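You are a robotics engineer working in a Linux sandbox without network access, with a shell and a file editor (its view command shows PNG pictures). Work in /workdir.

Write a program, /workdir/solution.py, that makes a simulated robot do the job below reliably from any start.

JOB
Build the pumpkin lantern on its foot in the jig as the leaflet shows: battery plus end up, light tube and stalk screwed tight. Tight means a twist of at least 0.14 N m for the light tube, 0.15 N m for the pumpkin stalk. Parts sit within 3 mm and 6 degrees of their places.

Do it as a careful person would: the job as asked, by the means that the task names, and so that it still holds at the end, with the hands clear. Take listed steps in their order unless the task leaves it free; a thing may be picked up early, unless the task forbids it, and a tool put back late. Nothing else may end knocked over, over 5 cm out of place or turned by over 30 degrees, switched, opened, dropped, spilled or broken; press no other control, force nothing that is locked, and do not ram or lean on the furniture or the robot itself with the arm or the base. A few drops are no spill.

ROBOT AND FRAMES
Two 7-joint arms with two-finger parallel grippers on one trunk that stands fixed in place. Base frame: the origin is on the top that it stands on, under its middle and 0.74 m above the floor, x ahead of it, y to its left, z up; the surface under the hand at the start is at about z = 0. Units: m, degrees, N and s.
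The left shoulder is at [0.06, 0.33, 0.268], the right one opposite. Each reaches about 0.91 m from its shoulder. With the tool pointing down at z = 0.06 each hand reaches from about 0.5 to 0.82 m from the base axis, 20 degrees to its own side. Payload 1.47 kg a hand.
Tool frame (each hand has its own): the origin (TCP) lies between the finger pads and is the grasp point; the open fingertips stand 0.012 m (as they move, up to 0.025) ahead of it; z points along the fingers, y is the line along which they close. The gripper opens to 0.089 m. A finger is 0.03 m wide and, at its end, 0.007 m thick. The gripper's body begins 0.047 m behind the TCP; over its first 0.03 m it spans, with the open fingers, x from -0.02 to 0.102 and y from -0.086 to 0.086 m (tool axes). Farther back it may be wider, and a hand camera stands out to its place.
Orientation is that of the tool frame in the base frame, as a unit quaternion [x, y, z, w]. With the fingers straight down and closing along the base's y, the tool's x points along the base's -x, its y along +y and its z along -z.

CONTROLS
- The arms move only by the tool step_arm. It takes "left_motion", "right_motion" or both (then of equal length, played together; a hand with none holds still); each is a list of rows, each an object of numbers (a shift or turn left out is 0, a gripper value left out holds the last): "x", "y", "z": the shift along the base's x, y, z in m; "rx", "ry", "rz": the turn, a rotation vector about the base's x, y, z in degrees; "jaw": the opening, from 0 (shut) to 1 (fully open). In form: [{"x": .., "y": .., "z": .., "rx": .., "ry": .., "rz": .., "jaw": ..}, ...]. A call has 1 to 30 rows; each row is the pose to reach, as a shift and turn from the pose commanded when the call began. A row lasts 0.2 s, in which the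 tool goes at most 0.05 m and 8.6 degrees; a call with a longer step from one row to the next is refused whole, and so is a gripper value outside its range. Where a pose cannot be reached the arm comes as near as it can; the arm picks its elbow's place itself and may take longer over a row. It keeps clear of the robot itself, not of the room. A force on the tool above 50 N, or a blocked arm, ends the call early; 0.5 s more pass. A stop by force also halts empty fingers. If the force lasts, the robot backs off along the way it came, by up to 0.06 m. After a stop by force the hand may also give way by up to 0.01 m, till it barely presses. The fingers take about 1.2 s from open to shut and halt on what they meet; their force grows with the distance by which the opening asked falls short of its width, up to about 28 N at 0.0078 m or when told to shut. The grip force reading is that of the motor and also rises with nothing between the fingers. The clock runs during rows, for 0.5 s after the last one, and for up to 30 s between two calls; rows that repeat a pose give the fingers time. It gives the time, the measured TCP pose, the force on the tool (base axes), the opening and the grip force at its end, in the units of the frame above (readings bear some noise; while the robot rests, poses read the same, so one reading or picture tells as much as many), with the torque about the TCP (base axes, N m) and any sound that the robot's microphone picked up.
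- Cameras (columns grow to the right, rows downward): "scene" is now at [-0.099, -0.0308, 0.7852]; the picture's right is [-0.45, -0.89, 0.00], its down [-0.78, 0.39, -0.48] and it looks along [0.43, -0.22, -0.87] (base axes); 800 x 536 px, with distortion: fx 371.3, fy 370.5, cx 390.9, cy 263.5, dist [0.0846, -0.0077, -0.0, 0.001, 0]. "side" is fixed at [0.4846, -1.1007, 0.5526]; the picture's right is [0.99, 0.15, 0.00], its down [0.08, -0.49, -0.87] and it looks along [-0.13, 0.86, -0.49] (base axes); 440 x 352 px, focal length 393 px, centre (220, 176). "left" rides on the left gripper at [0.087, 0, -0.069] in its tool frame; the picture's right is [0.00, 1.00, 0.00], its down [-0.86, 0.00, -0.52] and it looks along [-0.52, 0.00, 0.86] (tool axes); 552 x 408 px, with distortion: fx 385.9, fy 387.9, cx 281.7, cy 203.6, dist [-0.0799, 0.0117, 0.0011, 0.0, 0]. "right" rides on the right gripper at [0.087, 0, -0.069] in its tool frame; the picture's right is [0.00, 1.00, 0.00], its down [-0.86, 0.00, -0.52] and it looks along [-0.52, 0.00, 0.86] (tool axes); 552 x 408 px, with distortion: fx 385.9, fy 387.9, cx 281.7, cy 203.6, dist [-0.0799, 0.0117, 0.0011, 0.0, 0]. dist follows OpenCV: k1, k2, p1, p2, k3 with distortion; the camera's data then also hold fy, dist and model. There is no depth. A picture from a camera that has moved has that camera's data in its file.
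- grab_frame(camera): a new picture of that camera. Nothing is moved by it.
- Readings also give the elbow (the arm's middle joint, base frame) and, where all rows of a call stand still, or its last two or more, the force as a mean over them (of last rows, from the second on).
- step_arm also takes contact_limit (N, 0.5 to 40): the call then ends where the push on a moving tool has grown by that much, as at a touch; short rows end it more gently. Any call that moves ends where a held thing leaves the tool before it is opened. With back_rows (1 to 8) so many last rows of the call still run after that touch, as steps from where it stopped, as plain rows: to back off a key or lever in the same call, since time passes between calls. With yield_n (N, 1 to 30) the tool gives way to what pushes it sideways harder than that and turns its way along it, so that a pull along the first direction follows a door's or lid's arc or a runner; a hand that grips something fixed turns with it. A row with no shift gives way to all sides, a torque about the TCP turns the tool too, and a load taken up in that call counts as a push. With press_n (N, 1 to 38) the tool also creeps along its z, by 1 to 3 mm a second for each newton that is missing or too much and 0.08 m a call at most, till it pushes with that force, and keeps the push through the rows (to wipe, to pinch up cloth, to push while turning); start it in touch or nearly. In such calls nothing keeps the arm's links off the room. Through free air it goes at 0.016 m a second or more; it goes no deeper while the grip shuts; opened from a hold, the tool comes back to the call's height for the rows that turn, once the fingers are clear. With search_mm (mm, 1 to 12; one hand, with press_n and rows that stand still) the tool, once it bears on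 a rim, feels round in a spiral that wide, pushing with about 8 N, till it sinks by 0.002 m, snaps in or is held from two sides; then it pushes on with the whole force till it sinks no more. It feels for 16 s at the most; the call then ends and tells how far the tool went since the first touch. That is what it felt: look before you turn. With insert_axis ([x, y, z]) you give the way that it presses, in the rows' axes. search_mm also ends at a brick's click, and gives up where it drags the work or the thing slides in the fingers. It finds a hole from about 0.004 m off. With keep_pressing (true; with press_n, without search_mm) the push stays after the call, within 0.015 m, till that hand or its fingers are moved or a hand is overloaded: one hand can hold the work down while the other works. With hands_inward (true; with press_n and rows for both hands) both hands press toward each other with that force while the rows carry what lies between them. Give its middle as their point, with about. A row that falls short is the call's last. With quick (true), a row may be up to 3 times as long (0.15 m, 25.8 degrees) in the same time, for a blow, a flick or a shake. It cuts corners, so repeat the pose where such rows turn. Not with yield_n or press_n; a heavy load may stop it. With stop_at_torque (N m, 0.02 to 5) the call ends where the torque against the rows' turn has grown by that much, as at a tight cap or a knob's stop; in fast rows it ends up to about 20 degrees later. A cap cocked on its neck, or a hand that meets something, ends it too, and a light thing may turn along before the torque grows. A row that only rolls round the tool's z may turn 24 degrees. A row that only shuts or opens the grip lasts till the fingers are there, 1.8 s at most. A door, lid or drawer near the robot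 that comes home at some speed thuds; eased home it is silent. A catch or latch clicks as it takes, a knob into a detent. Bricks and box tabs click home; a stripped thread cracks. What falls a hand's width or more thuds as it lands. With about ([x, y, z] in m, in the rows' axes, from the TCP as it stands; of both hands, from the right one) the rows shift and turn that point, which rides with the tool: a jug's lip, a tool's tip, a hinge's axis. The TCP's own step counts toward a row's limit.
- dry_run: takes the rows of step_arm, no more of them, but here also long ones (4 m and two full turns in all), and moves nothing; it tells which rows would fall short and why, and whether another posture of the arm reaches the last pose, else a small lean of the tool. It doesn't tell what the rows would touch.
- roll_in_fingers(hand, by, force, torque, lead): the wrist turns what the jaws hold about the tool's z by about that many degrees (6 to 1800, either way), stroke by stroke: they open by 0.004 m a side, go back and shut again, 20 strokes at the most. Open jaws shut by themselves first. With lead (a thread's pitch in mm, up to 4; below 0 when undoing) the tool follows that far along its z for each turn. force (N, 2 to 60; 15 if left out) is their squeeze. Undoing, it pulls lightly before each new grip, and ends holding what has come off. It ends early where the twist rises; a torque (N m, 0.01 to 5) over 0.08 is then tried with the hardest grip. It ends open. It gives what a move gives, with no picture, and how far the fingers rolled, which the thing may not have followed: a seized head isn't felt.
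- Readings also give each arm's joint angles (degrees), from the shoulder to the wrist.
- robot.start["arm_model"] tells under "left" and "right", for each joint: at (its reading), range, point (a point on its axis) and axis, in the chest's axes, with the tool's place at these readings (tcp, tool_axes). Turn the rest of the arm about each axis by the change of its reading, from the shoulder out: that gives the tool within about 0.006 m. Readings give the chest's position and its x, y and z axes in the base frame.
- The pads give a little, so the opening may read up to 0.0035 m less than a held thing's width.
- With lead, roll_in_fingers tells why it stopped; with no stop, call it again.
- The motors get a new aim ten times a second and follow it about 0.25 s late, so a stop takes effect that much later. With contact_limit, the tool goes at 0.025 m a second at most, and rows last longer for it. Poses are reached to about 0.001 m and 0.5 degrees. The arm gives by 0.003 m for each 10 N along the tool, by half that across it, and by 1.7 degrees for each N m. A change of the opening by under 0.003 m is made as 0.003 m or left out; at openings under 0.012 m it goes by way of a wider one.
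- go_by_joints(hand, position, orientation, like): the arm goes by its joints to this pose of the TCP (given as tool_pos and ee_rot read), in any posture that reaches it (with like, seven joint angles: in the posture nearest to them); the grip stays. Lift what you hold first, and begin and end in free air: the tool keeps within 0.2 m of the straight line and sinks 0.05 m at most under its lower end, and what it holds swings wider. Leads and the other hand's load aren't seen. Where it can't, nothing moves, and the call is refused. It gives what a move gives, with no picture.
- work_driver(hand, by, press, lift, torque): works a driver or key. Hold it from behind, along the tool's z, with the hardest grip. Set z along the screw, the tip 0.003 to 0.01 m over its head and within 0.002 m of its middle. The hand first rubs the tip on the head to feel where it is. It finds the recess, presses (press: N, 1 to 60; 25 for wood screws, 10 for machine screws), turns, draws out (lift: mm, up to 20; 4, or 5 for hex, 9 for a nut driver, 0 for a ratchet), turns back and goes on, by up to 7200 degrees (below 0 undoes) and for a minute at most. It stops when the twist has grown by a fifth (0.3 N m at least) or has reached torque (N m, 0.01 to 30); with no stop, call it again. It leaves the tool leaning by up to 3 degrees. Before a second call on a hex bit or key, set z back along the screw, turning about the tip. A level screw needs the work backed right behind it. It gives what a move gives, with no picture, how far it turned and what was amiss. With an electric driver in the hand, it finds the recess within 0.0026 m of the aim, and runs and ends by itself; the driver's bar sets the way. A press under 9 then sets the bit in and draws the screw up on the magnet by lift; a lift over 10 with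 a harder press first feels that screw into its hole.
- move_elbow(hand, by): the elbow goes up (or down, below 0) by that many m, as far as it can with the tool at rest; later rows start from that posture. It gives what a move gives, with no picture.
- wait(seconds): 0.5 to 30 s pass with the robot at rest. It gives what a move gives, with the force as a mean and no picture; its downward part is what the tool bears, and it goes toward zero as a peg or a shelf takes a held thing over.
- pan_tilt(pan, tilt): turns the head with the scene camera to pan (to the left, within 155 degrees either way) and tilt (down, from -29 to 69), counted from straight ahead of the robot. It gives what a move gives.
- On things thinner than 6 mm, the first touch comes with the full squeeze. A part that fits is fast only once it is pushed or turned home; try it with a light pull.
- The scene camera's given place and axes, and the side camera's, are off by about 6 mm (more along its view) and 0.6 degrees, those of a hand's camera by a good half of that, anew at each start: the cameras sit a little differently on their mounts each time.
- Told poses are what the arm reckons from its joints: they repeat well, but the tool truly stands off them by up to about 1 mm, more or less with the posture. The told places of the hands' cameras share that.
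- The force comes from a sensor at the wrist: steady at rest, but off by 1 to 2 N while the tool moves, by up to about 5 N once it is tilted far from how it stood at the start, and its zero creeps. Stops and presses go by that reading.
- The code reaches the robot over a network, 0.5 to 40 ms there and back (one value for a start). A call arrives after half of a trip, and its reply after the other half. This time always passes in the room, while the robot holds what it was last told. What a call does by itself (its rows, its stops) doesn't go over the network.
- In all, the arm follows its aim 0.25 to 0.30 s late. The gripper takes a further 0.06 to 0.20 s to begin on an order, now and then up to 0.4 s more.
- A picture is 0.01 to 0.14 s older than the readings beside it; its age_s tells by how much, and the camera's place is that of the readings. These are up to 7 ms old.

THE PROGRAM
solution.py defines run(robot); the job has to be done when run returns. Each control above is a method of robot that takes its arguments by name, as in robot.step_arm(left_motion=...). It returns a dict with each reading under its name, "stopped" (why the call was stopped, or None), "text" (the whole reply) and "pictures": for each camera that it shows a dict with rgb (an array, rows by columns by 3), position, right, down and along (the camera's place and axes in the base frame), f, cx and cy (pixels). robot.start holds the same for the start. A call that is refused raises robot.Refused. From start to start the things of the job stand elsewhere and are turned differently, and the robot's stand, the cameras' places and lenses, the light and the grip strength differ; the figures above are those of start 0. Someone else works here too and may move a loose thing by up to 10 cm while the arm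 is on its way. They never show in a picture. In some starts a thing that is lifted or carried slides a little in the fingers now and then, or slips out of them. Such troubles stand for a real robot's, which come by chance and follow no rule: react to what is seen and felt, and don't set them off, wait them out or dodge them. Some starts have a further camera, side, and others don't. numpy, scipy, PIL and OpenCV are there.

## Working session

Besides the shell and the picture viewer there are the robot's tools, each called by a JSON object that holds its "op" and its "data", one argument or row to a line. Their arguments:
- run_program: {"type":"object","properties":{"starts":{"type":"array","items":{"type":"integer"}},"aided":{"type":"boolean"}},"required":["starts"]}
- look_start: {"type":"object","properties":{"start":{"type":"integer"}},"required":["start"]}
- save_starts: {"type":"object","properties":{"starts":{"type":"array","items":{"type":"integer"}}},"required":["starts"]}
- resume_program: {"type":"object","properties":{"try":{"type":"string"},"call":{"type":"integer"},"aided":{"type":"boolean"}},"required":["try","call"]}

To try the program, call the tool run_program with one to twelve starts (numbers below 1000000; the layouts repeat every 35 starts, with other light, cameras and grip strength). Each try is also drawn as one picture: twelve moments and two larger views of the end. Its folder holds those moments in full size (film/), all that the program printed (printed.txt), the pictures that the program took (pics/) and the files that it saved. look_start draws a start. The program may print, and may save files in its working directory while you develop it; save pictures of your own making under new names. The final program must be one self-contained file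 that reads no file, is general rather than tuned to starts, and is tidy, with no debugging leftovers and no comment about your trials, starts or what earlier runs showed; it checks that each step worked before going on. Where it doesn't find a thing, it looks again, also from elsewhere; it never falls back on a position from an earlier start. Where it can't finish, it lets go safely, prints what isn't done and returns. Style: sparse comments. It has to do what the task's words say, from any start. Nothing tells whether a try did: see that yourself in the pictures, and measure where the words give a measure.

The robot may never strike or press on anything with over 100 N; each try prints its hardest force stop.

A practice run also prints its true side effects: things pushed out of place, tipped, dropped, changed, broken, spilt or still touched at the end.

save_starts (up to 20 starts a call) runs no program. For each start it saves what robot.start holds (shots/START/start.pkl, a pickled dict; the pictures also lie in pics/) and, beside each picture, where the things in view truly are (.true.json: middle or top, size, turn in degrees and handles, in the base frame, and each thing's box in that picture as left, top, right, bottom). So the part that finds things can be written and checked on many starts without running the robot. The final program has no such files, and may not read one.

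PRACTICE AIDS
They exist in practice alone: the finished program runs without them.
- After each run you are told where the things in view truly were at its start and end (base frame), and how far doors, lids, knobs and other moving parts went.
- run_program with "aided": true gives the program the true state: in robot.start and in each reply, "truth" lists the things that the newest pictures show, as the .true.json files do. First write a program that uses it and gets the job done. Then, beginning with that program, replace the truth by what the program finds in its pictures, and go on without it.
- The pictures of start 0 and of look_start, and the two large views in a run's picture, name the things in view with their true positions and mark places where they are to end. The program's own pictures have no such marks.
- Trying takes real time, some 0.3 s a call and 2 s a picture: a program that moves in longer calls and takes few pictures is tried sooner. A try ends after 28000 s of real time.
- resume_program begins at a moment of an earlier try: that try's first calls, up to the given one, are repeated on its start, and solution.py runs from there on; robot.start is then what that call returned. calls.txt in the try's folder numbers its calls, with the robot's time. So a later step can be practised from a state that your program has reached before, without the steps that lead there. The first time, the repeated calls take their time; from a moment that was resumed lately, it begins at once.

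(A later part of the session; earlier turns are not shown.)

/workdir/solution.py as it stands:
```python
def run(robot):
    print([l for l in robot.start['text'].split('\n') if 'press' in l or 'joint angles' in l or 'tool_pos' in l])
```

View /tmp/a.png

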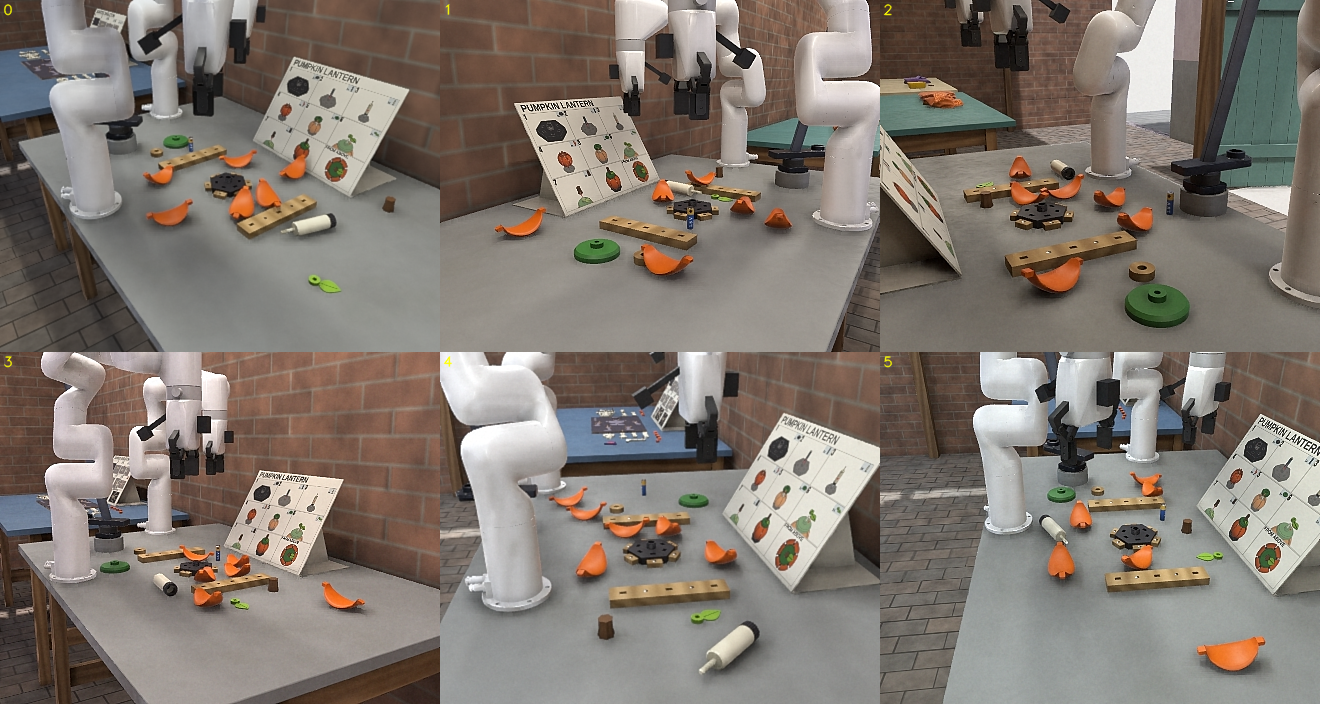

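```bash
cd /workdir/dev; wc -l *.py; cat build.py; ls ../runs | tail -20
```

```text
   131 a_geom.py
   271 b_arm.py
    16 build.py
   122 c_fit.py
   222 d_see.py
     9 data.py
    53 dbg_tail.py
     9 devkit.py
    32 drive.py
   235 e_parts.py
     9 ed.py
    20 ex.py
   187 f_rig.py
    50 fit_fingers.py
    58 fit_lobe.py
    61 fit_parts.py
    44 fit_rest.py
   244 g_scene.py
   451 h_hands.py
   231 i_job.py
     5 last.py
    11 mont.py
    41 off.py
    14 t_cal.py
    32 t_col.py
    19 t_det.py
    18 t_dim.py
    19 t_fp.py
    13 t_ik.py
    17 t_kin.py
    19 t_lf.py
    19 t_ov.py
    27 t_ov2.py
    15 t_plan.py
    12 t_scene.py
     6 truth.py
    15 v_dist.py
    17 v_log.py
    14 v_miss.py
    10 v_parts.py
     6 v_tmp.py
    13 v_tmp2.py
    46 world.py
  2863 total
"""build.py [final]: concatenates the parts into ../solution.py"""
import sys,re
final='final' in sys.argv
out=''
for i,f in enumerate('a_geom b_arm c_fit d_see e_parts f_rig g_scene h_hands i_job'.split()):
    s=open(f'/workdir/dev/{f}.py').read()
    out+=s if i==0 else s.split('#<<<\n',1)[1]
if final:
    out=''.join(l for l in out.splitlines(True) if 'DBG' not in l)
    out=re.sub(r'\n\n\n+(    (def|@))',r'\n\n\1',out)
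else:
    out+='\n\n'+open('/workdir/dev/dbg_tail.py').read()
    for a in sys.argv[1:]: out+='\n'+open(a).read()
compile(out,'solution.py','exec')
open('/workdir/solution.py','w').write(out)
print(len(out.splitlines()),'lines')
020_start10
020_start2
020_start5
020_start6
021_start0
021_start1
021_start10
021_start2
021_start24
021_start5
021_start6
021_start7
022_start0
023_start0
024_start0
025_start0
026_start0
027_start0
028_start0
029_start0
```

```bash
cd /workdir/dev; cat a_geom.py b_arm.py
```

```text
"""Builds the pumpkin lantern: battery, light tube, six lobes, crown, leaf, stalk."""
import cv2
import numpy as np
from scipy.interpolate import CubicSpline
from scipy.spatial import cKDTree
from scipy.spatial.transform import Rotation

import copy, collections, resource; LOG, NOW = collections.deque(maxlen=8), [0.0]  # DBG
def bare(p): p = copy.copy(p); p.cache = {}; return p  # DBG
np.set_printoptions(precision=2, suppress=True, linewidth=200)  # DBG
def log(*a): print(f"[{NOW[0]:.0f}]", *a, file=open("log.txt", "a"))  # DBG
HANDS = ("left", "right")
OTHER = {"left": "right", "right": "left"}
EX, EY, EZ = np.eye(3)
FAR = 9.0


# ---------------------------------------------------------------- geometry

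def unit(v):
    v = np.asarray(v, float)
    return v / np.maximum(np.linalg.norm(v, axis=-1, keepdims=True), 1e-12)


def turn(axis, degrees):
    return Rotation.from_rotvec(unit(axis) * np.radians(degrees)).as_matrix()


def rotvec(R):
    return Rotation.from_matrix(R).as_rotvec()


def frame(p=(0, 0, 0), R=np.eye(3)):
    T = np.eye(4)
    T[:3, :3], T[:3, 3] = R, p
    return T


def inv(T):
    return frame(-T[:3, :3].T @ T[:3, 3], T[:3, :3].T)


def apply(T, points):
    return np.asarray(points, float) @ T[:3, :3].T + T[:3, 3]


def shifted(T, by):
    return frame(T[:3, 3] + by, T[:3, :3])


def twist(d):
    return frame(d[:3], Rotation.from_rotvec(d[3:]).as_matrix())


def axes(z, x):
    """The rotation with this z axis and its x axis nearest to x."""
    z = unit(z)
    x = unit(x - z * (z @ x))
    return np.column_stack([x, np.cross(z, x), z])


def heading(degrees):
    return np.array([np.cos(np.radians(degrees)), np.sin(np.radians(degrees)), 0.0])


def bearing(v):
    return np.degrees(np.arctan2(v[1], v[0]))


def angle(a, b):
    return np.degrees(np.arccos(np.clip(unit(a) @ unit(b), -1, 1)))


def wrap(degrees, period=360.0):
    return (degrees + period / 2) % period - period / 2


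def gap(A, B):
    """Distance in m and angle in degrees between two poses."""
    return np.linalg.norm(A[:3, 3] - B[:3, 3]), np.degrees(np.linalg.norm(rotvec(A[:3, :3].T @ B[:3, :3])))


def blend(A, B, s):
    part = Rotation.from_rotvec(s * rotvec(B[:3, :3] @ A[:3, :3].T)).as_matrix()
    return frame(A[:3, 3] + s * (B[:3, 3] - A[:3, 3]), part @ A[:3, :3])


class Picture:
    """A camera picture with its pose. Depth is the distance to the known things that may hide a part."""

    def __init__(self, data):
        self.rgb = np.ascontiguousarray(data["rgb"])
        self.hand = self.tool = self.tone = None
        along = np.asarray(data["along"], float)
        self.told = frame(data["position"], axes(along, np.asarray(data["right"], float)))
        self.pose = self.told
        self.focal = np.array([data["f"], data.get("fy", data["f"])])
        self.centre = np.array([data["cx"], data["cy"]])
        self.dist = np.array(data.get("dist", np.zeros(5)), float)
        self.size = np.array(self.rgb.shape[1::-1])
        self.depth = np.full(self.rgb.shape[:2], FAR, np.float32)
        self.cache = {}

    @property
    def hidden(self):
        return (self.depth < FAR).astype(np.uint8)

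    def lens(self, local):
        xy = local[..., :2] / np.maximum(local[..., 2:], 1e-3)
        k1, k2, p1, p2, k3 = self.dist
        x, y = xy[..., 0], xy[..., 1]
        r2 = np.minimum(x * x + y * y, 3.0)
        radial = 1 + r2 * (k1 + r2 * (k2 + r2 * k3))
        bent = np.stack([x * radial + 2 * p1 * x * y + p2 * (r2 + 2 * x * x),
                         y * radial + p1 * (r2 + 2 * y * y) + 2 * p2 * x * y], -1)
        return bent * self.focal + self.centre - 0.5

    def project(self, points):
        return self.lens(apply(inv(self.pose), points))

    def rays(self, pixels):
        K = np.array([[self.focal[0], 0, self.centre[0] - 0.5], [0, self.focal[1], self.centre[1] - 0.5], [0, 0, 1]])
        xy = cv2.undistortPoints(np.asarray(pixels, float).reshape(-1, 1, 2), K, self.dist)[:, 0]
        return unit(np.column_stack([xy, np.ones(len(xy))]) @ self.pose[:3, :3].T)

    def on_plane(self, pixels, z):
        d = self.rays(pixels)
        return self.pose[:3, 3] + d * ((z - self.pose[2, 3]) / np.minimum(d[:, 2:], -1e-3))

    def inside(self, pixels, margin=0):
        return np.all((pixels >= margin) & (pixels <= self.size - 1 - margin), axis=-1)
from a_geom import *
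#<<<


# ---------------------------------------------------------------- arm model

# Spheres round the links: link, centre from the shoulder with the arm straight up, radius.
LINK_SPHERES = np.array([
    [0, 0, 0, -0.245, 0.066], [0, 0, 0, -0.18, 0.056], [0, 0, 0, -0.12, 0.056],
    [1, 0, 0, -0.06, 0.058], [1, 0, 0.005, 0, 0.066],
    [2, 0, 0.075, 0, 0.066], [2, 0, 0.07, 0.06, 0.06], [2, 0, 0.035, 0.12, 0.06], [2, 0, 0, 0.18, 0.054],
    [3, 0.015, 0, 0.235, 0.054], [3, 0.0525, 0, 0.293, 0.06],
    [4, 0.0525, -0.07, 0.293, 0.058], [4, 0.01, -0.06, 0.33, 0.056], [4, -0.025, -0.035, 0.37, 0.056],
    [4, -0.025, 0, 0.39, 0.052], [4, -0.025, 0, 0.44, 0.048],
    [5, -0.025, 0, 0.49, 0.048], [5, -0.025, -0.025, 0.54, 0.048], [5, -0.025, -0.045, 0.59, 0.044],
    [5, -0.025, -0.045, 0.6355, 0.046],
    [6, -0.025, 0.01, 0.6355, 0.048], [6, -0.065, 0, 0.645, 0.046], [6, -0.101, 0, 0.62, 0.048],
    [6, -0.101, 0, 0.675, 0.046]])
OPEN = 0.089


def finger_reach(width):
    """How far the fingertips stand ahead of the TCP at this opening."""
    return np.sqrt(0.055 ** 2 - (width / 2 - 0.009) ** 2) - 0.030


def hand_boxes(width):
    """Lower and upper corners of boxes round the gripper in the tool frame; the fingertips come first."""
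    tip, half = finger_reach(width), width / 2
    side = [([-0.015, half, tip - 0.03], [0.015, half + 0.0075, tip]),
            ([-0.017, half - 0.002, tip - 0.068], [0.017, half + 0.021, tip - 0.03]),
            ([-0.012, 0.02, -0.095], [0.012, 0.054 + 0.74 * half, tip - 0.062])]
    boxes = []
    for lo, hi in side:
        boxes += [(lo, hi), ([lo[0], -hi[1], lo[2]], [hi[0], -lo[1], hi[2]])]
    boxes += [([-0.027, -0.052, -0.10], [0.027, 0.052, -0.047]), ([-0.038, -0.052, -0.19], [0.038, 0.052, -0.10]),
              ([-0.058, -0.018, -0.123], [-0.03, 0.018, -0.083]), ([0.068, -0.016, -0.102], [0.104, 0.016, -0.066]),
              ([0.03, -0.01, -0.13], [0.075, 0.01, -0.09])]
    return np.array(boxes)


class Arm:
    """Forward and inverse kinematics, for many joint vectors (radians) at once."""

    def __init__(self, model, chest):
        points, spin = np.array(model["point"]) + chest, unit(model["axis"])
        T, self.points, self.spin = np.eye(4), [], []
        for p, a, at in zip(points, spin, model["at"]):
            self.points.append(apply(T, p))
            self.spin.append(T[:3, :3] @ a)
            R = turn(a, -at)
            T = T @ frame(p - R @ p, R)
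        self.points, self.spin = np.array(self.points), np.array(self.spin)
        self.rest = T @ frame(np.array(model["tcp"]) + chest, np.array(model["tool_axes"]).T)
        self.shoulder = self.points[0]
        self.low, self.high = np.radians(np.array(model["range"]) + [4, -4]).T
        self.cross = np.array([np.cross(np.eye(3), a) for a in self.spin])
        self.link = LINK_SPHERES[:, 0].astype(int)
        self.centres = LINK_SPHERES[:, 1:4] * [1, -np.sign(self.shoulder[1]), 1] + self.shoulder
        self.radii = LINK_SPHERES[:, 4]

    def links(self, q):
        s, c = np.sin(q)[..., None, None], np.cos(q)[..., None, None]
        R = np.eye(3) + s * self.cross + (1 - c) * (self.cross @ self.cross)
        step = np.zeros(q.shape + (4, 4))
        step[..., :3, :3], step[..., 3, 3] = R, 1
        step[..., :3, 3] = self.points - (R @ self.points[..., None])[..., 0]
        out = np.empty((len(q), 8, 4, 4))
        out[:, 0] = np.eye(4)
        for i in range(7):
            out[:, i + 1] = out[:, i] @ step[:, i]
        return out

    def tool(self, q):
        return self.links(np.atleast_2d(q))[:, 7] @ self.rest

    def spheres(self, links):
        T = links[:, self.link]
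        return (T[..., :3, :3] @ self.centres[..., None])[..., 0] + T[..., :3, 3]

    def jacobian(self, links):
        T = links[:, 7] @ self.rest
        R = links[:, :7, :3, :3]
        spin = (R @ self.spin[..., None])[..., 0]
        points = (R @ self.points[..., None])[..., 0] + links[:, :7, :3, 3]
        J = np.concatenate([np.cross(spin, T[:, None, :3, 3] - points), 0.3 * spin], 2)
        return T, J.transpose(0, 2, 1)

    def solve(self, goals, q, swivel=None, rounds=12):
        """Joints that reach the goals from q, and which of them do; swivel draws the third joint to a value."""
        q = np.array(q, float)
        for k in range(rounds + 1):
            T, J = self.jacobian(self.links(q))
            spin = Rotation.from_matrix(goals[:, :3, :3] @ T[:, :3, :3].transpose(0, 2, 1)).as_rotvec()
            error = np.hstack([goals[:, :3, 3] - T[:, :3, 3], 0.3 * spin])
            size = np.linalg.norm(error, axis=1)
            if k == rounds:
                return q, size < 5e-4
            drift = np.zeros_like(q)
            if swivel is not None and k < rounds - 4:
                drift = 0.5 * (np.maximum(self.low + 0.3 - q, 0) - np.maximum(q - self.high + 0.3, 0))
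                drift[:, 2] += 0.5 * np.clip(swivel - q[:, 2], -0.6, 0.6)
            error *= np.minimum(1, 0.2 / np.maximum(size, 1e-9))[:, None]
            damped = J @ J.transpose(0, 2, 1) + np.eye(6) * (1e-5 + 0.01 * np.minimum(size, 0.2))[:, None, None]
            step = J.transpose(0, 2, 1) @ np.linalg.solve(damped, error[..., None] - J @ drift[..., None])
            q += step[..., 0] + drift
            if swivel is not None:
                q[:, 4::2] = wrap(q[:, 4::2], 2 * np.pi)
            free = q[:, 6].copy()
            q = np.clip(q, self.low, self.high)
            if swivel is not None and k < rounds - 4:
                q[:, 6] = free

    def postures(self, goals):
        """Several postures for each goal: the joints, and the index of the goal that each reaches."""
        goals = np.asarray(goals)
        seeds = np.radians([[0, 0], [0, 100], [0, -100], [45, 0], [-45, 0], [90, 0], [-90, 0]])
        index = np.repeat(np.arange(len(goals)), len(seeds))
        swivel, roll = np.tile(seeds, (len(goals), 1)).T
        goals = goals[index]
        wrist = goals[:, :3, 3] - 0.25 * goals[:, :3, 2] - self.shoulder
        q = np.tile(np.radians([0.0, 5, 0, 100, 0, 70, 0]), (len(goals), 1))
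        q[:, 0] = np.arctan2(wrist[:, 1], wrist[:, 0]) * self.spin[0, 2] - 0.8 * swivel
        q[:, 2], q[:, 4] = swivel, roll
        left = self.tool(q)[:, :3, :3].transpose(0, 2, 1) @ goals[:, :3, :3]
        q[:, 6] = np.arctan2(left[:, 1, 0] - left[:, 0, 1], left[:, 0, 0] + left[:, 1, 1]) * self.spin[6, 2]
        q, good = self.solve(goals, q, swivel, 22)
        return q[good], index[good]

    def strain(self, q):
        """Low for upright postures far from joint limits and singularities."""
        ease = np.linalg.svd(self.jacobian(self.links(q))[1], compute_uv=False)[:, -1]
        limit = np.maximum(0.35 - np.minimum(q - self.low, self.high - q), 0) / 0.35
        return (0.35 * q[:, 2] ** 2 + 0.1 * q[:, 4] ** 2 + 1.5 * (limit ** 2).sum(1)
                + 4 * (np.maximum(0.09 - ease, 0) / 0.09) ** 2 + np.maximum(-q[:, 1] - 0.9, 0))


def box_points(lo, hi, step):
    """Points on the faces of a box."""
    ticks = [np.linspace(a, b, int(np.ceil((b - a) / step)) + 1) for a, b in zip(lo, hi)]
    grid = np.stack(np.meshgrid(*ticks), -1).reshape(-1, 3)
    return grid[np.any(np.isclose(grid, lo) | np.isclose(grid, hi), axis=1)]


def box_corners(boxes):
    pick = np.array([[i, j, k] for i in (0, 1) for j in (0, 1) for k in (0, 1)])
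    return boxes[:, pick, np.arange(3)]


def box_distance(points, boxes):
    out = np.full(len(points), np.inf)
    for lo, hi in boxes:
        d = np.maximum(lo - points, points - hi)
        out = np.minimum(out, np.sqrt((np.maximum(d, 0) ** 2).sum(1)) + np.minimum(d.max(1), 0))
    return out


def hand_points(width, step=0.012):
    return np.vstack([box_points(lo, hi, step) for lo, hi in hand_boxes(width)])


def mast_points():
    rings = [[r * np.cos(a), r * np.sin(a), z] for a in np.linspace(0, 2 * np.pi, 30)
             for r, z in ((0.054, 0.005), (0.054, 0.02), (0.054, 0.035), (0.04, 0.055), (0.035, 0.075))]
    pole = box_points([-0.02, -0.02, 0.11], [0.02, 0.02, 0.72], 0.02)
    pole[:, 0] -= (pole[:, 2] - 0.11) * 0.246
    return np.vstack([rings, box_points([-0.112, -0.028, 0.088], [0.077, 0.028, 0.115], 0.01), pole,
                      box_points([-0.21, -0.07, 0.72], [-0.04, 0.07, 0.9], 0.03)])


class Space:
    """What one arm has to keep clear of. Slack is the room left beyond the margins, in m."""

    def __init__(self, arm, points, balls, walls, width, load=None, margin=0.02, floor=0.08):
        self.arm, self.points, self.balls, self.walls = arm, points, balls, walls
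        self.tree = cKDTree(points)
        self.boxes, self.load, self.margin, self.floor = hand_boxes(width), load, margin, floor
        self.corners = box_corners(self.boxes).reshape(-1, 3)
        if load is not None:
            self.corners = np.vstack([self.corners, load])

    def near_hand(self, tools, points, radii):
        """Distance from the gripper to the nearest of these spheres, up to about 0.03 m."""
        middle = tools[:, :3, 3] - 0.075 * tools[:, :3, 2]
        square = (points ** 2).sum(1) - 2 * middle @ points.T + (middle ** 2).sum(1)[:, None]
        i, j = np.nonzero(square < (0.16 + radii) ** 2)
        local = np.einsum("nk,nkj->nj", points[j] - tools[i, :3, 3], tools[i, :3, :3])
        near = np.all(abs(local - [0.023, 0, -0.082]) < [0.111, 0.117, 0.138] + radii[j, None], axis=1)
        out = np.full(len(tools), 0.03)
        np.minimum.at(out, i[near], box_distance(local[near], self.boxes) - radii[j[near]])
        return out

    def hand_slack(self, tools):
        tools = np.asarray(tools)
        corners = self.corners @ tools[:, :3, :3].transpose(0, 2, 1) + tools[:, None, :3, 3]
        slack = [self.near_hand(tools, self.points, np.zeros(len(self.points))) - self.margin,
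                 self.near_hand(tools, self.balls[:, :3], self.balls[:, 3]) - 0.015,
                 corners[..., 2].min(1) - self.floor]
        slack += [(corners @ normal).min(1) - offset for normal, offset in self.walls]
        if self.load is not None:
            load = corners[:, -len(self.load):]
            slack.append(self.tree.query(load, distance_upper_bound=0.05)[0].min(1) - self.margin)
            slack.append((np.linalg.norm(load[:, :, None] - self.balls[:, :3], axis=3) - self.balls[:, 3]).min((1, 2)) - 0.01)
        return np.min(slack, axis=0)

    def slack(self, q):
        arm = self.arm
        links = arm.links(np.atleast_2d(q))
        tools, centres = links[:, 7] @ arm.rest, arm.spheres(links)
        moving, radii = centres[:, arm.link >= 2], arm.radii[arm.link >= 2]
        slack = [self.hand_slack(tools), (moving[..., 2] - radii).min(1) - 0.04,
                 (self.tree.query(moving, distance_upper_bound=0.12)[0] - radii).min(1) - 0.018,
                 (np.linalg.norm(moving[:, :, None] - self.balls[:, :3], axis=3)
                  - radii[:, None] - self.balls[:, 3]).min((1, 2)) - 0.02]
        slack += [(moving @ normal - radii).min(1) - offset for normal, offset in self.walls]
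        low, high = arm.link <= 2, arm.link >= 5
        slack.append((np.linalg.norm(centres[:, high, None] - centres[:, None, low], axis=3)
                      - arm.radii[high, None] - arm.radii[low]).min((1, 2)) - 0.008)
        own = arm.link <= 4
        local = (centres[:, own] - tools[:, None, :3, 3]) @ tools[:, :3, :3]
        reach = box_distance(local.reshape(-1, 3), self.boxes).reshape(len(tools), -1)
        if self.load is not None:
            reach = np.minimum(reach, np.linalg.norm(local[:, :, None] - self.load, axis=3).min(2))
        slack.append((reach - arm.radii[own]).min(1) - 0.012)
        return np.min(slack, axis=0)

    def route(self, start, goal, rng, plain=True):
        """Joint waypoints from start to goal, or None. Plain ways, straight or over the top, are tried first."""
        ends = self.slack(np.array([start, goal]))

        def free_part(a, b):
            q = np.linspace(a, b, int(np.abs(b - a).max() / 0.035) + 2)
            near = [np.abs(q - end).max(1) < 0.35 for end in (start, goal)]
            allowed = np.minimum(near[0] * min(ends[0], 0), near[1] * min(ends[1], 0)) - 0.003
            bad = np.flatnonzero(self.slack(q) < allowed)
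            return (True, b) if not len(bad) else (False, q[max(bad[0] - 2, 0)])

        def shortened(path):
            out, i = [], 0
            while i < len(path) - 1:
                i = next((j for j in range(len(path) - 1, i, -1) if free_part(path[i], path[j])[0]), None)
                if i is None:
                    return None
                out.append(path[i])
            return out

        for lift in (0, 0.06, 0.12, 0.2) if plain else ():
            q = np.linspace(start, goal, 3)
            tools = self.arm.tool(q)
            tools[:, 2, 3] = np.maximum(tools[:, 2, 3], tools[::2, 2, 3].min()) + lift
            path = shortened([start, *self.arm.solve(tools, q)[0], goal])
            if path:
                return path
        trees = [[[start]], [[goal]]]
        for k in range(300):
            this, that = trees[k % 2], trees[1 - k % 2]
            aim = start + rng.uniform(-0.1, 1.1) * (goal - start) + rng.normal(size=7) * (0.3 + k / 300)
            aim[1] -= 0.25
            aim = np.clip(aim, self.arm.low, self.arm.high)
            way = min(this, key=lambda w: np.linalg.norm(w[-1] - aim))
            node = free_part(way[-1], aim)[1]
            if np.abs(node - way[-1]).max() < 0.05:
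                continue
            this.append(way + [node])
            back = min(that, key=lambda w: np.linalg.norm(w[-1] - node))
            joined, last = free_part(back[-1], node)
            that.append(back + [last])
            if joined:
                path = (this[-1] + back[::-1])[::1 - 2 * (k % 2)]
                return shortened(path) or path[1:]
        return None
```

```bash
cd /workdir/dev; cat f_rig.py
```

```text
from e_parts import *
#<<<


# ---------------------------------------------------------------- the robot

class Trouble(Exception):
    """A step did not work."""


class Rig:
    """Moves the arms clear of the room and takes pictures."""

    def __init__(self, robot):
        self.robot, self.state = robot, dict(robot.start)
        chest = np.array(self.state["chest position"])
        self.arms = {h: Arm(self.state["arm_model"][h], chest) for h in HANDS}
        self.camera = {h: inv(self.tool(h)) @ Picture(self.state["pictures"][h]).told for h in HANDS}
        self.mount = {h: np.eye(4) for h in HANDS}
        self.tones = {}
        self.solids = {"mast": mast_points()}
        self.walls = [(EX, -0.3)]
        self.things, self.held = [], {h: None for h in HANDS}
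        self.floor = 0.15
        self.rng = np.random.default_rng(0)

    def call(self, name, **arguments):
        reply = getattr(self.robot, name)(**arguments)
        self.state.update(reply)
        NOW[0] = self.state["t"]  # DBG
        self.trace(name, arguments, reply)  # DBG
        if reply["stopped"] and "contact_limit" not in arguments: log("stopped", name, reply["stopped"])  # DBG
        if "sound" in reply["text"]: log("sound", [l for l in reply["text"].split("\n") if "sound" in l])  # DBG
        for hand, thing in self.held.items():
            if thing and self.width(hand) < thing.grasp.width / 2:
                self.held[hand] = None
                raise Trouble(f"the {thing.kind.name} slipped out of the {hand} hand")
        return reply

    def attempt(self, step, *arguments):
        """Runs one step and tells whether it worked."""
        try:
            step(*arguments)
            return True
        except Exception as why:
            print(f"{step.__name__}: {why}")
            self.snapshot(step, why)  # DBG
            return False

    def tool(self, hand):
        return frame(self.state[hand + "_tool_pos"], Rotation.from_quat(self.state[hand + "_ee_rot"]).as_matrix())

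    def joints(self, hand):
        return np.radians(self.state[hand + "_joint angles"])

    def width(self, hand):
        return self.state[hand + "_grip_width"]

    def force(self, hand):
        return np.array(self.state[hand + "_ft_force"])

    def balls(self, q, hand):
        arm = self.arms[hand]
        return np.column_stack([arm.spheres(arm.links(q[None]))[0], arm.radii])

    def develop(self, data, camera):
        pic = Picture(data)
        if camera in HANDS:
            pic.hand, pic.tool, pic.pose = camera, pic.told @ inv(self.camera[camera]), pic.told @ self.mount[camera]
        globe = unit(box_points([-1, -1, -1], [1, 1, 1], 0.7))
        for hand in HANDS:
            boxes = hand_boxes(self.width(hand))
            block_boxes(pic, self.tool(hand), boxes[:6] if hand == camera else boxes)
            for *centre, radius in self.balls(self.joints(hand), hand):
                block(pic, centre + 1.1 * radius * globe)
        mast = self.solids["mast"]
        for lo, hi in ((0, 0.08), (0.08, 0.116), (0.116, 0.3), (0.25, 0.6)):
            block(pic, mast[(mast[:, 2] > lo) & (mast[:, 2] < hi)])
        tone = table_tone(pic)
        tones = self.tones.setdefault(camera, [])
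        if tone is not None:
            tones.append(tone)
        usual = np.median(tones, 0) if tones else np.full(3, 125.0)
        pic.tone = usual / usual[1] * (usual if tone is None else tone)[1]
        return pic

    def picture(self, camera):
        for _ in range(3 * (camera in HANDS)):
            before = self.tool(camera)
            self.call("wait", seconds=0.5)
            if gap(before, self.tool(camera))[0] < 0.0025:
                break
        reply = self.robot.grab_frame(camera=camera)
        self.truth = reply.get("truth")  # DBG
        return self.develop(reply["pictures"][camera], camera)

    def space(self, hand, width=None, load="held", skip=(), other=None, **margins):
        """The obstacles for one arm; other is a planned (joints, tool pose, opening) of the second arm."""
        second = OTHER[hand]
        q, tool, opening = other or (self.joints(second), self.tool(second), self.width(second))
        points = [apply(tool, hand_points(opening))] + [p for name, p in self.solids.items() if name not in skip]
        points += [apply(t.pose, t.kind.points) for t in self.things if t not in skip]
        theirs, mine = self.held[second], self.held[hand]
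        if theirs and "held" not in skip:
            points.append(apply(tool @ theirs.pose, theirs.kind.points))
        if isinstance(load, str):
            load = apply(mine.pose, mine.kind.hull) if mine else None
        margins.setdefault("floor", self.floor)
        return Space(self.arms[hand], np.vstack(points), self.balls(q, second), self.walls,
                     self.width(hand) if width is None else width, load, **margins)

    def ranked(self, hand, goals, space, costs=0.0):
        """Clear postures for these tool poses, best first, as (cost, index of the goal, joints)."""
        goals = np.asarray(goals)
        costs = np.zeros(len(goals)) + costs
        free = np.flatnonzero(space.hand_slack(goals) >= 0)
        if not len(free):
            return []
        arm = self.arms[hand]
        q, index = arm.postures(goals[free])
        if not len(q):
            return []
        index, slack = free[index], space.slack(q)
        cost = costs[index] + arm.strain(q) + 0.25 * np.abs(q - self.joints(hand)).max(1)
        return [(cost[k], index[k], q[k]) for k in np.argsort(cost) if slack[k] >= 0]

    def travel(self, hand, goal, q, space=None):
        """Goes by a planned way to this pose and posture; False if there is none."""
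        space = space or self.space(hand)
        for attempt in range(3):
            path = space.route(self.joints(hand), q, self.rng, plain=not attempt)
            if path is None:
                return False
            if self.follow(hand, path, goal):
                return True
        return False

    def follow(self, hand, path, goal):
        """Goes through these postures, halving each stretch that bends too much or is refused."""
        while path:
            here = self.joints(hand)
            tools = self.arms[hand].tool(np.linspace(here, path[0], 11))
            points, T = tools[:, :3, 3], tools[-1] if len(path) > 1 else goal
            if (np.linalg.norm(points - np.linspace(points[0], points[-1], 11), axis=1).max() > 0.12
                    or min(points[0, 2], points[-1, 2]) - points[:, 2].min() > 0.03):
                path.insert(0, (here + path[0]) / 2)
                continue
            try:
                reply = self.call("go_by_joints", hand=hand, position=T[:3, 3].tolist(), like=np.degrees(path[0]).tolist(),
                                  orientation=Rotation.from_matrix(T[:3, :3]).as_quat().tolist())
            except self.robot.Refused:
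                log("refused", hand, np.degrees(here).round(), np.degrees(path[0]).round())  # DBG
                if np.abs(path[0] - here).max() < 0.25:
                    return False
                path.insert(0, (here + path[0]) / 2)
                continue
            if np.abs(self.joints(hand) - path[0]).max() > 0.5: log("posture", np.degrees(self.joints(hand)).round(), np.degrees(path[0]).round())  # DBG
            if reply["stopped"]:
                raise Trouble(f"the {hand} arm stopped on its way: {reply['stopped']}")
            path.pop(0)
        return True

    def go(self, hand, goals, costs=0.0, space=None):
        """Goes to the best of these poses that can be reached; gives its index or None."""
        space = space or self.space(hand)
        for _, index, q in self.ranked(hand, goals, space, costs)[:4]:
            if self.travel(hand, goals[index], q, space):
                return index
        return None

    def line(self, hand, goal, step=0.02, **options):
        """Moves the tool straight to a pose."""
        here = self.tool(hand)
        distance, degrees = gap(here, goal)
        n = int(np.clip(np.ceil(max(distance / step, degrees / 6)), 1, 30))
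        whole = np.r_[goal[:3, 3] - here[:3, 3], np.degrees(rotvec(goal[:3, :3] @ here[:3, :3].T))]
        rows = [dict(zip(("x", "y", "z", "rx", "ry", "rz"), (whole * (k + 1) / n).tolist())) for k in range(n)]
        return self.call("step_arm", **{hand + "_motion": rows}, **options)

    def jaw(self, hand, width):
        self.call("step_arm", **{hand + "_motion": [{"jaw": float(np.clip(width / OPEN, 0, 1))}]})
        return self.width(hand)

    def view_pose(self, hand, target, distance, azimuth, slant):
        """The tool pose from which the camera looks at a point along this azimuth, so many degrees off the plumb."""
        R = turn(np.cross(EZ, heading(azimuth)), -slant) @ axes(-EZ, np.cross(EZ, heading(azimuth)))
        return frame(target - distance * R[:, 2], R) @ inv(self.camera[hand])
```

```bash
cd /workdir/dev; cat g_scene.py
```

```text
from f_rig import *
#<<<


# ---------------------------------------------------------------- knowing the table

class Scene(Rig):
    """Finds the leaflet, the foot and the parts, and keeps track of them."""

    def __init__(self, robot):
        super().__init__(robot)
        self.leaflet, self.foot = None, {}
        self.cells = np.stack(np.meshgrid(np.arange(-0.1, 0.85, 0.004), np.arange(-0.7, 0.7, 0.004), [0.018]), -1)[:, :, 0]
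        self.votes = np.zeros(self.cells.shape[:2])

    def set_leaflet(self, pose):
        self.leaflet = flat(*pose)
        self.solids["leaflet"] = apply(self.leaflet, leaflet_points())
        front = -self.leaflet[:3, 1]
        self.walls = [(EX, -0.3), (front, front @ self.leaflet[:3, 3] - 0.1)]

    def aside(self, hand, spot):
        """The joints, tool pose and opening with which this arm leaves most room for the other one's work at a spot."""
        arm, here = self.arms[hand], self.joints(hand)
        q = np.radians([[a, b, 0, c, 0, 180 - b - c, np.degrees(here[6])]
                        for a in range(-120, 11, 10) for b, c in ((-50, 145), (-38, 135), (-22, 128))])
        q = np.vstack([q, here])
        tools, top = arm.tool(q), [*spot[:2], 0.45]
        work = np.vstack([np.linspace([*spot[:2], 0.05], top, 9), np.linspace(top, self.arms[OTHER[hand]].shoulder + 0.25 * EZ, 9)])
        body = np.hstack([arm.spheres(arm.links(q))[:, arm.link >= 2], tools[:, None, :3, 3] + np.outer([0, 0.05, 0.1], EZ)])
        room = cKDTree(work).query(body)[0]
        cost = np.exp(-room / 0.09).sum(1) + 15 * np.maximum(0.25 - room.min(1), 0) + 0.15 * np.abs(q - here).max(1)
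        cost += 9 * (self.space(hand, other=self.folded(OTHER[hand])).slack(q) < 0) + 9 * (abs(tools[:, 1, 3]) > 0.62)
        cost[-1] += 9 if tools[-1, 2, 3] < 0.24 else -0.15
        return q[cost.argmin()], tools[cost.argmin()], self.width(hand)

    def folded(self, hand):
        q = np.radians([-30.0, -38, 0, 135, 0, 83, 0])
        return q, self.arms[hand].tool(q)[0], OPEN

    def make_room(self, hand, spot):
        """Takes the other arm out of the way of this hand's work at a spot."""
        other = OTHER[hand]
        q, tool, _ = self.aside(other, spot)
        if np.abs(q - self.joints(other)).max() > 0.02:
            self.travel(other, tool, q)

    def view(self, hand, target, choices):
        """A picture from the best (distance, azimuth, slant, cost) that can be reached, or None."""
        goals = [self.view_pose(hand, target, *c[:3]) for c in choices]
        if self.go(hand, goals, [c[3] for c in choices]) is None:
            return None
        return self.picture(hand)

    def settle(self):
        """Finds the leaflet and the foot, and sets each hand's camera right on the foot."""
        pic = self.develop(self.state["pictures"]["scene"], "scene")
        pose, contrast = find_leaflet(pic)
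        for pan, tilt in ((0, 45), (35, 50), (-35, 50)):
            if contrast < 0.05:
                self.call("pan_tilt", pan=pan, tilt=tilt)
                pic = self.picture("scene")
                pose, contrast = find_leaflet(pic)
        if contrast < 0.04:
            raise Trouble("the leaflet was not found")
        self.set_leaflet(pose)
        spot = apply(self.leaflet, (0, -0.3, 0))
        foot, score = find_foot(pic, spot, 0.16)
        spot = foot[:3, 3] if score > 0.15 else spot
        for hand in self.by_distance(spot):
            self.make_room(hand, spot)
            spot = self.calibrate(hand, spot)
        ahead = bearing(self.leaflet[:3, 1])
        pic = self.view(hand, apply(self.leaflet, (0, -0.03, 0.11)),
                        [(d, ahead + a, s, abs(a) / 30 + abs(s - 50) / 20) for d in (0.42, 0.48)
                         for a in (-30, -15, 0, 15, 30) for s in (35, 50, 60)])
        if pic:
            better, contrast = find_leaflet(pic, pose)
            self.set_leaflet(better if contrast > 0.04 else pose)

    def by_distance(self, spot):
        return sorted(HANDS, key=lambda h: np.linalg.norm(self.tool(h)[:2, 3] - spot[:2]))

    def foot_views(self, hand, spot, ways):
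        """Pictures of the foot from about these (azimuth off the arm's line, slant)."""
        out = bearing(spot - self.arms[hand].shoulder)
        pics = [self.view(hand, spot, [(d, out + azimuth + a, slant + s, abs(a) / 20 - s / 10 + 10 * d)
                                       for d in (0.23, 0.27, 0.31, 0.35) for a in (-40, -20, 0, 20, 40) for s in (0, -12)])
                for azimuth, slant in ways]
        return [pic for pic in pics if pic]

    def calibrate(self, hand, spot):
        out = bearing(spot - self.arms[hand].shoulder)
        for distance in (0.24, 0.32, 0.42):
            pic = self.view(hand, spot, [(distance, out + a, s, abs(a) / 90) for a in range(-90, 91, 30) for s in (10, 25)])
            foot, score = find_foot(pic, spot, distance / 2) if pic else (None, 0)
            if score > 0.15:
                break
        else:
            raise Trouble("the foot was not found")
        pics = [pic] + self.foot_views(hand, foot[:3, 3], ((0, 45), (-90, 30), (180, 20), (90, 30)))
        foot, mount, share = fit_foot(pics, foot, True)
        log("cal", hand, len(pics), round(share, 2), mount[:3, 3] * 1000, np.degrees(rotvec(mount[:3, :3])), foot[:3, 3] * 1000, bearing(foot[:3, 0]))  # DBG
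        if share < 0.4:
            raise Trouble("the foot could not be measured")
        foot = foot @ flat(0, 0, 60 * np.round(wrap(bearing(self.leaflet[:3, 0]) - bearing(foot[:3, 0])) / 60))
        self.foot[hand], self.mount[hand], self.lens = foot, mount, pic
        self.solids["foot"] = apply(foot, np.vstack([
            lathe([(20, r) for r in range(5, 66, 6)], 60).reshape(-1, 3), lathe([(10, 63), (32, 11)], 60).reshape(-1, 3)]))
        self.observe([pic])
        return foot[:3, 3]

    def remeasure_foot(self):
        """The foot has some play in the jig."""
        for hand in self.by_distance(self.foot["left"][:3, 3]):
            self.make_room(hand, self.foot[hand][:3, 3])
            pics = self.foot_views(hand, self.foot[hand][:3, 3], ((-90, 25), (90, 25)))
            for pic in pics:
                self.screen(pic)
            foot, _, share = fit_foot(pics, self.foot[hand]) if pics else (None, None, 0)
            if pics: log("foot", hand, len(pics), round(share, 2), (inv(self.foot[hand]) @ foot)[:3, 3] * 1000, bearing((inv(self.foot[hand]) @ foot)[:3, 0]))  # DBG
            if share > 0.6:
                self.foot[hand] = foot

    def screen(self, pic, but=None):
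        """Enters the leaflet, the assembled parts and those in the hands in a picture's depth, once."""
        if pic.cache.setdefault("screened", False):
            return
        pic.cache["screened"] = True
        block(pic, self.solids["leaflet"])
        poses = [(t, t.pose) for t in self.things if t.placed] + [(t, self.tool(h) @ t.pose) for h, t in self.held.items() if t]
        for thing, T in poses:
            if thing is not but:
                alike = but is not None and but.kind is thing.kind
                block(pic, pic.pose[None, :3, 3] if alike else apply(T, thing.kind.centre[None]), thing.kind.shape.mask(pic, T))

    def on_table(self, points):
        x, y, _ = apply(inv(self.leaflet), points).T
        return (abs(x) < 0.72) & (y > -0.76) & (y < 0.16)

    def observe(self, pics):
        """Brings the list of loose parts up to date with these pictures."""
        for pic in pics:
            self.screen(pic)
        taken = [np.zeros_like(pic.hidden) for pic in pics]

        def claim(thing):
            for pic, mask in zip(pics, taken):
                mask |= grown(thing.kind.shape.mask(pic, thing.pose), 7)

        for thing in [t for t in self.things if not t.placed]:
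            if agreement(thing.kind, pics, [thing.pose])[0][0] > 0.45:
                better = refit(thing.kind, pics, thing.pose)
                if better.quality < 0.86:
                    other = locate(thing.kind, pics, pics[0].project(thing.centre()), self.rng)
                    better = max(better, other, key=lambda t: t.quality)
                if better.quality > thing.kind.least and np.linalg.norm(better.centre() - thing.centre()) < 0.025:
                    if len(pics) > 1 or better.quality * better.shown > 0.9 * thing.quality * thing.shown:
                        thing.pose, thing.quality, thing.shown = better.pose, better.quality, better.shown
                elif agreement(thing.kind, pics, [thing.pose])[1][0] < 0.5 or len(pics) > 1 and thing.quality < 0.6:
                    close = np.linalg.norm(pics[0].pose[:3, 3] - thing.centre()) < 0.37
                    if close or thing.quality < 0.6:
                        self.things.remove(thing)
                        continue
                    thing.quality -= 0.2
            claim(thing)
        for kind in KINDS:
            if sum(t.kind is kind and t.placed for t in self.things) < kind.count:
                for k, pic in enumerate(pics):
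                    self.discover(kind, pics[k:] + pics[:k], taken[k], claim)
        self.things.sort(key=lambda t: -t.placed - t.quality * t.shown)
        self.things = [t for i, t in enumerate(self.things) if t.placed or not any(
            u.kind is t.kind and np.linalg.norm(u.centre() - t.centre()) < 0.02 for u in self.things[:i])]
        for pic, mask in zip(pics, taken):
            self.map_wood(pic, mask)

    def discover(self, kind, pics, taken, claim):
        pic = pics[0]
        name, depth = kind.mark
        patches = (colour(pic, name) > 0) & (pic.hidden == 0)
        for _ in range(10):
            free = closed(patches & (taken == 0), 3)
            _, labels, stats, _ = cv2.connectedComponentsWithStats(free)
            inner = cv2.distanceTransform(free, cv2.DIST_L2, 3)
            pixel = np.array(cv2.minMaxLoc(cv2.GaussianBlur(inner, (0, 0), 2))[3])
            spot = pic.on_plane([pixel], 0.015)
            scale = pic.focal[0] / np.linalg.norm(spot - pic.pose[:3, 3])
            if inner.max() < 2:
                return
            patch = labels == labels[pixel[1], pixel[0]]
            area = stats[labels[pixel[1], pixel[0]], cv2.CC_STAT_AREA] / (kind.radius * scale) ** 2
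            if self.on_table(spot)[0] and inner.max() > depth * scale and 0.08 < area < 7 * kind.count:
                thing = locate(kind, pics, pixel, self.rng)
                mask = kind.shape.mask(pic, thing.pose)
                halo = grown(mask, 17) > grown(mask, 7)
                spill = colour(pic, name)[halo & ((pic.hidden | taken) == 0)].sum() / max(halo.sum(), 1)
                if thing.quality > kind.least and thing.shown > (0.4 if kind is LOBE else 0.6) and (kind is LOBE or spill < 0.12):
                    self.things.append(thing)
                    claim(thing)
                    if taken[pixel[1], pixel[0]]:
                        continue
            y, x = np.ogrid[:pic.size[1], :pic.size[0]]
            patches &= ~(patch & ((np.hypot(x - pixel[0], y - pixel[1]) < 0.7 * kind.radius * scale) | (area > 7 * kind.count)))

    def map_wood(self, pic, taken):
        """Racks and holders: the places that look wooden from all sides."""
        px = pic.project(self.cells)
        clear = pic.inside(px, 2) & (sample(pic.hidden | taken, px) == 0)
        wood = cv2.morphologyEx(colour(pic, "wood"), cv2.MORPH_OPEN, np.ones((3, 3), np.uint8))
        wood = sample(closed(wood, 11), px) > 0
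        self.votes += clear * np.where(wood, 1, -2)
        tops = self.cells[self.votes > 0]
        self.solids["wood"] = np.vstack([tops, tops * [1, 1, 0.5]])

    def survey(self, found, rounds=2):
        """Looks over the table, each time where least was seen, until found() is true."""
        cells = apply(self.leaflet, [(x, y, 0.01) for x in np.arange(-0.6, 0.61, 0.04) for y in np.arange(-0.66, 0.05, 0.04)
                                     if abs(x) > 0.22 or y < -0.1])
        cells = cells[(cells[:, 0] > -0.1) & (np.linalg.norm(cells, axis=1) > 0.06)]
        targets = cells[spread(cells, 0.11)]
        for k in range(rounds):
            need = np.exp(-(np.linalg.norm(cells - self.foot["left"][:3, 3], axis=1) / 0.6) ** 4)
            for hand in sorted(HANDS, key=lambda h: abs(self.tool(h)[1, 3])):
                if found():
                    return True
                self.make_room(hand, 0.35 * EX)
                shoulder = self.arms[hand].shoulder
                goals = np.array([self.view_pose(hand, t, 0.42 - 0.04 * k, bearing(t - shoulder) + a, s)
                                  for t in targets if t[1] * shoulder[1] > -0.04 for a in range(0, 360, 60)
                                  for s in ((5, 22), (25, 40))[k % 2]])
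                local = [apply(inv(T @ self.camera[hand]), cells) for T in goals]
                shown = np.array([self.lens.inside(self.lens.lens(p) + [0, 25], 55) * np.minimum(1, 0.5 / abs(p[:, 2])) ** 2
                                  for p in local]) * np.where(cells[:, 1] * shoulder[1] > -0.02, 1, 0.25)
                for _ in range(6):
                    gain = shown @ need
                    best = [i for i in np.argsort(-gain)[:90] if gain[i] > 14]
                    chosen = self.go(hand, goals[best], -6 * np.log(gain[best])) if best and not found() else None
                    if chosen is None:
                        break
                    pic = self.picture(hand)
                    self.observe([pic])
                    px = pic.project(cells)
                    need *= 1 - pic.inside(px, 30) * np.where(sample(pic.hidden, px) > 0, 0.3, 0.95)
        return found()
```

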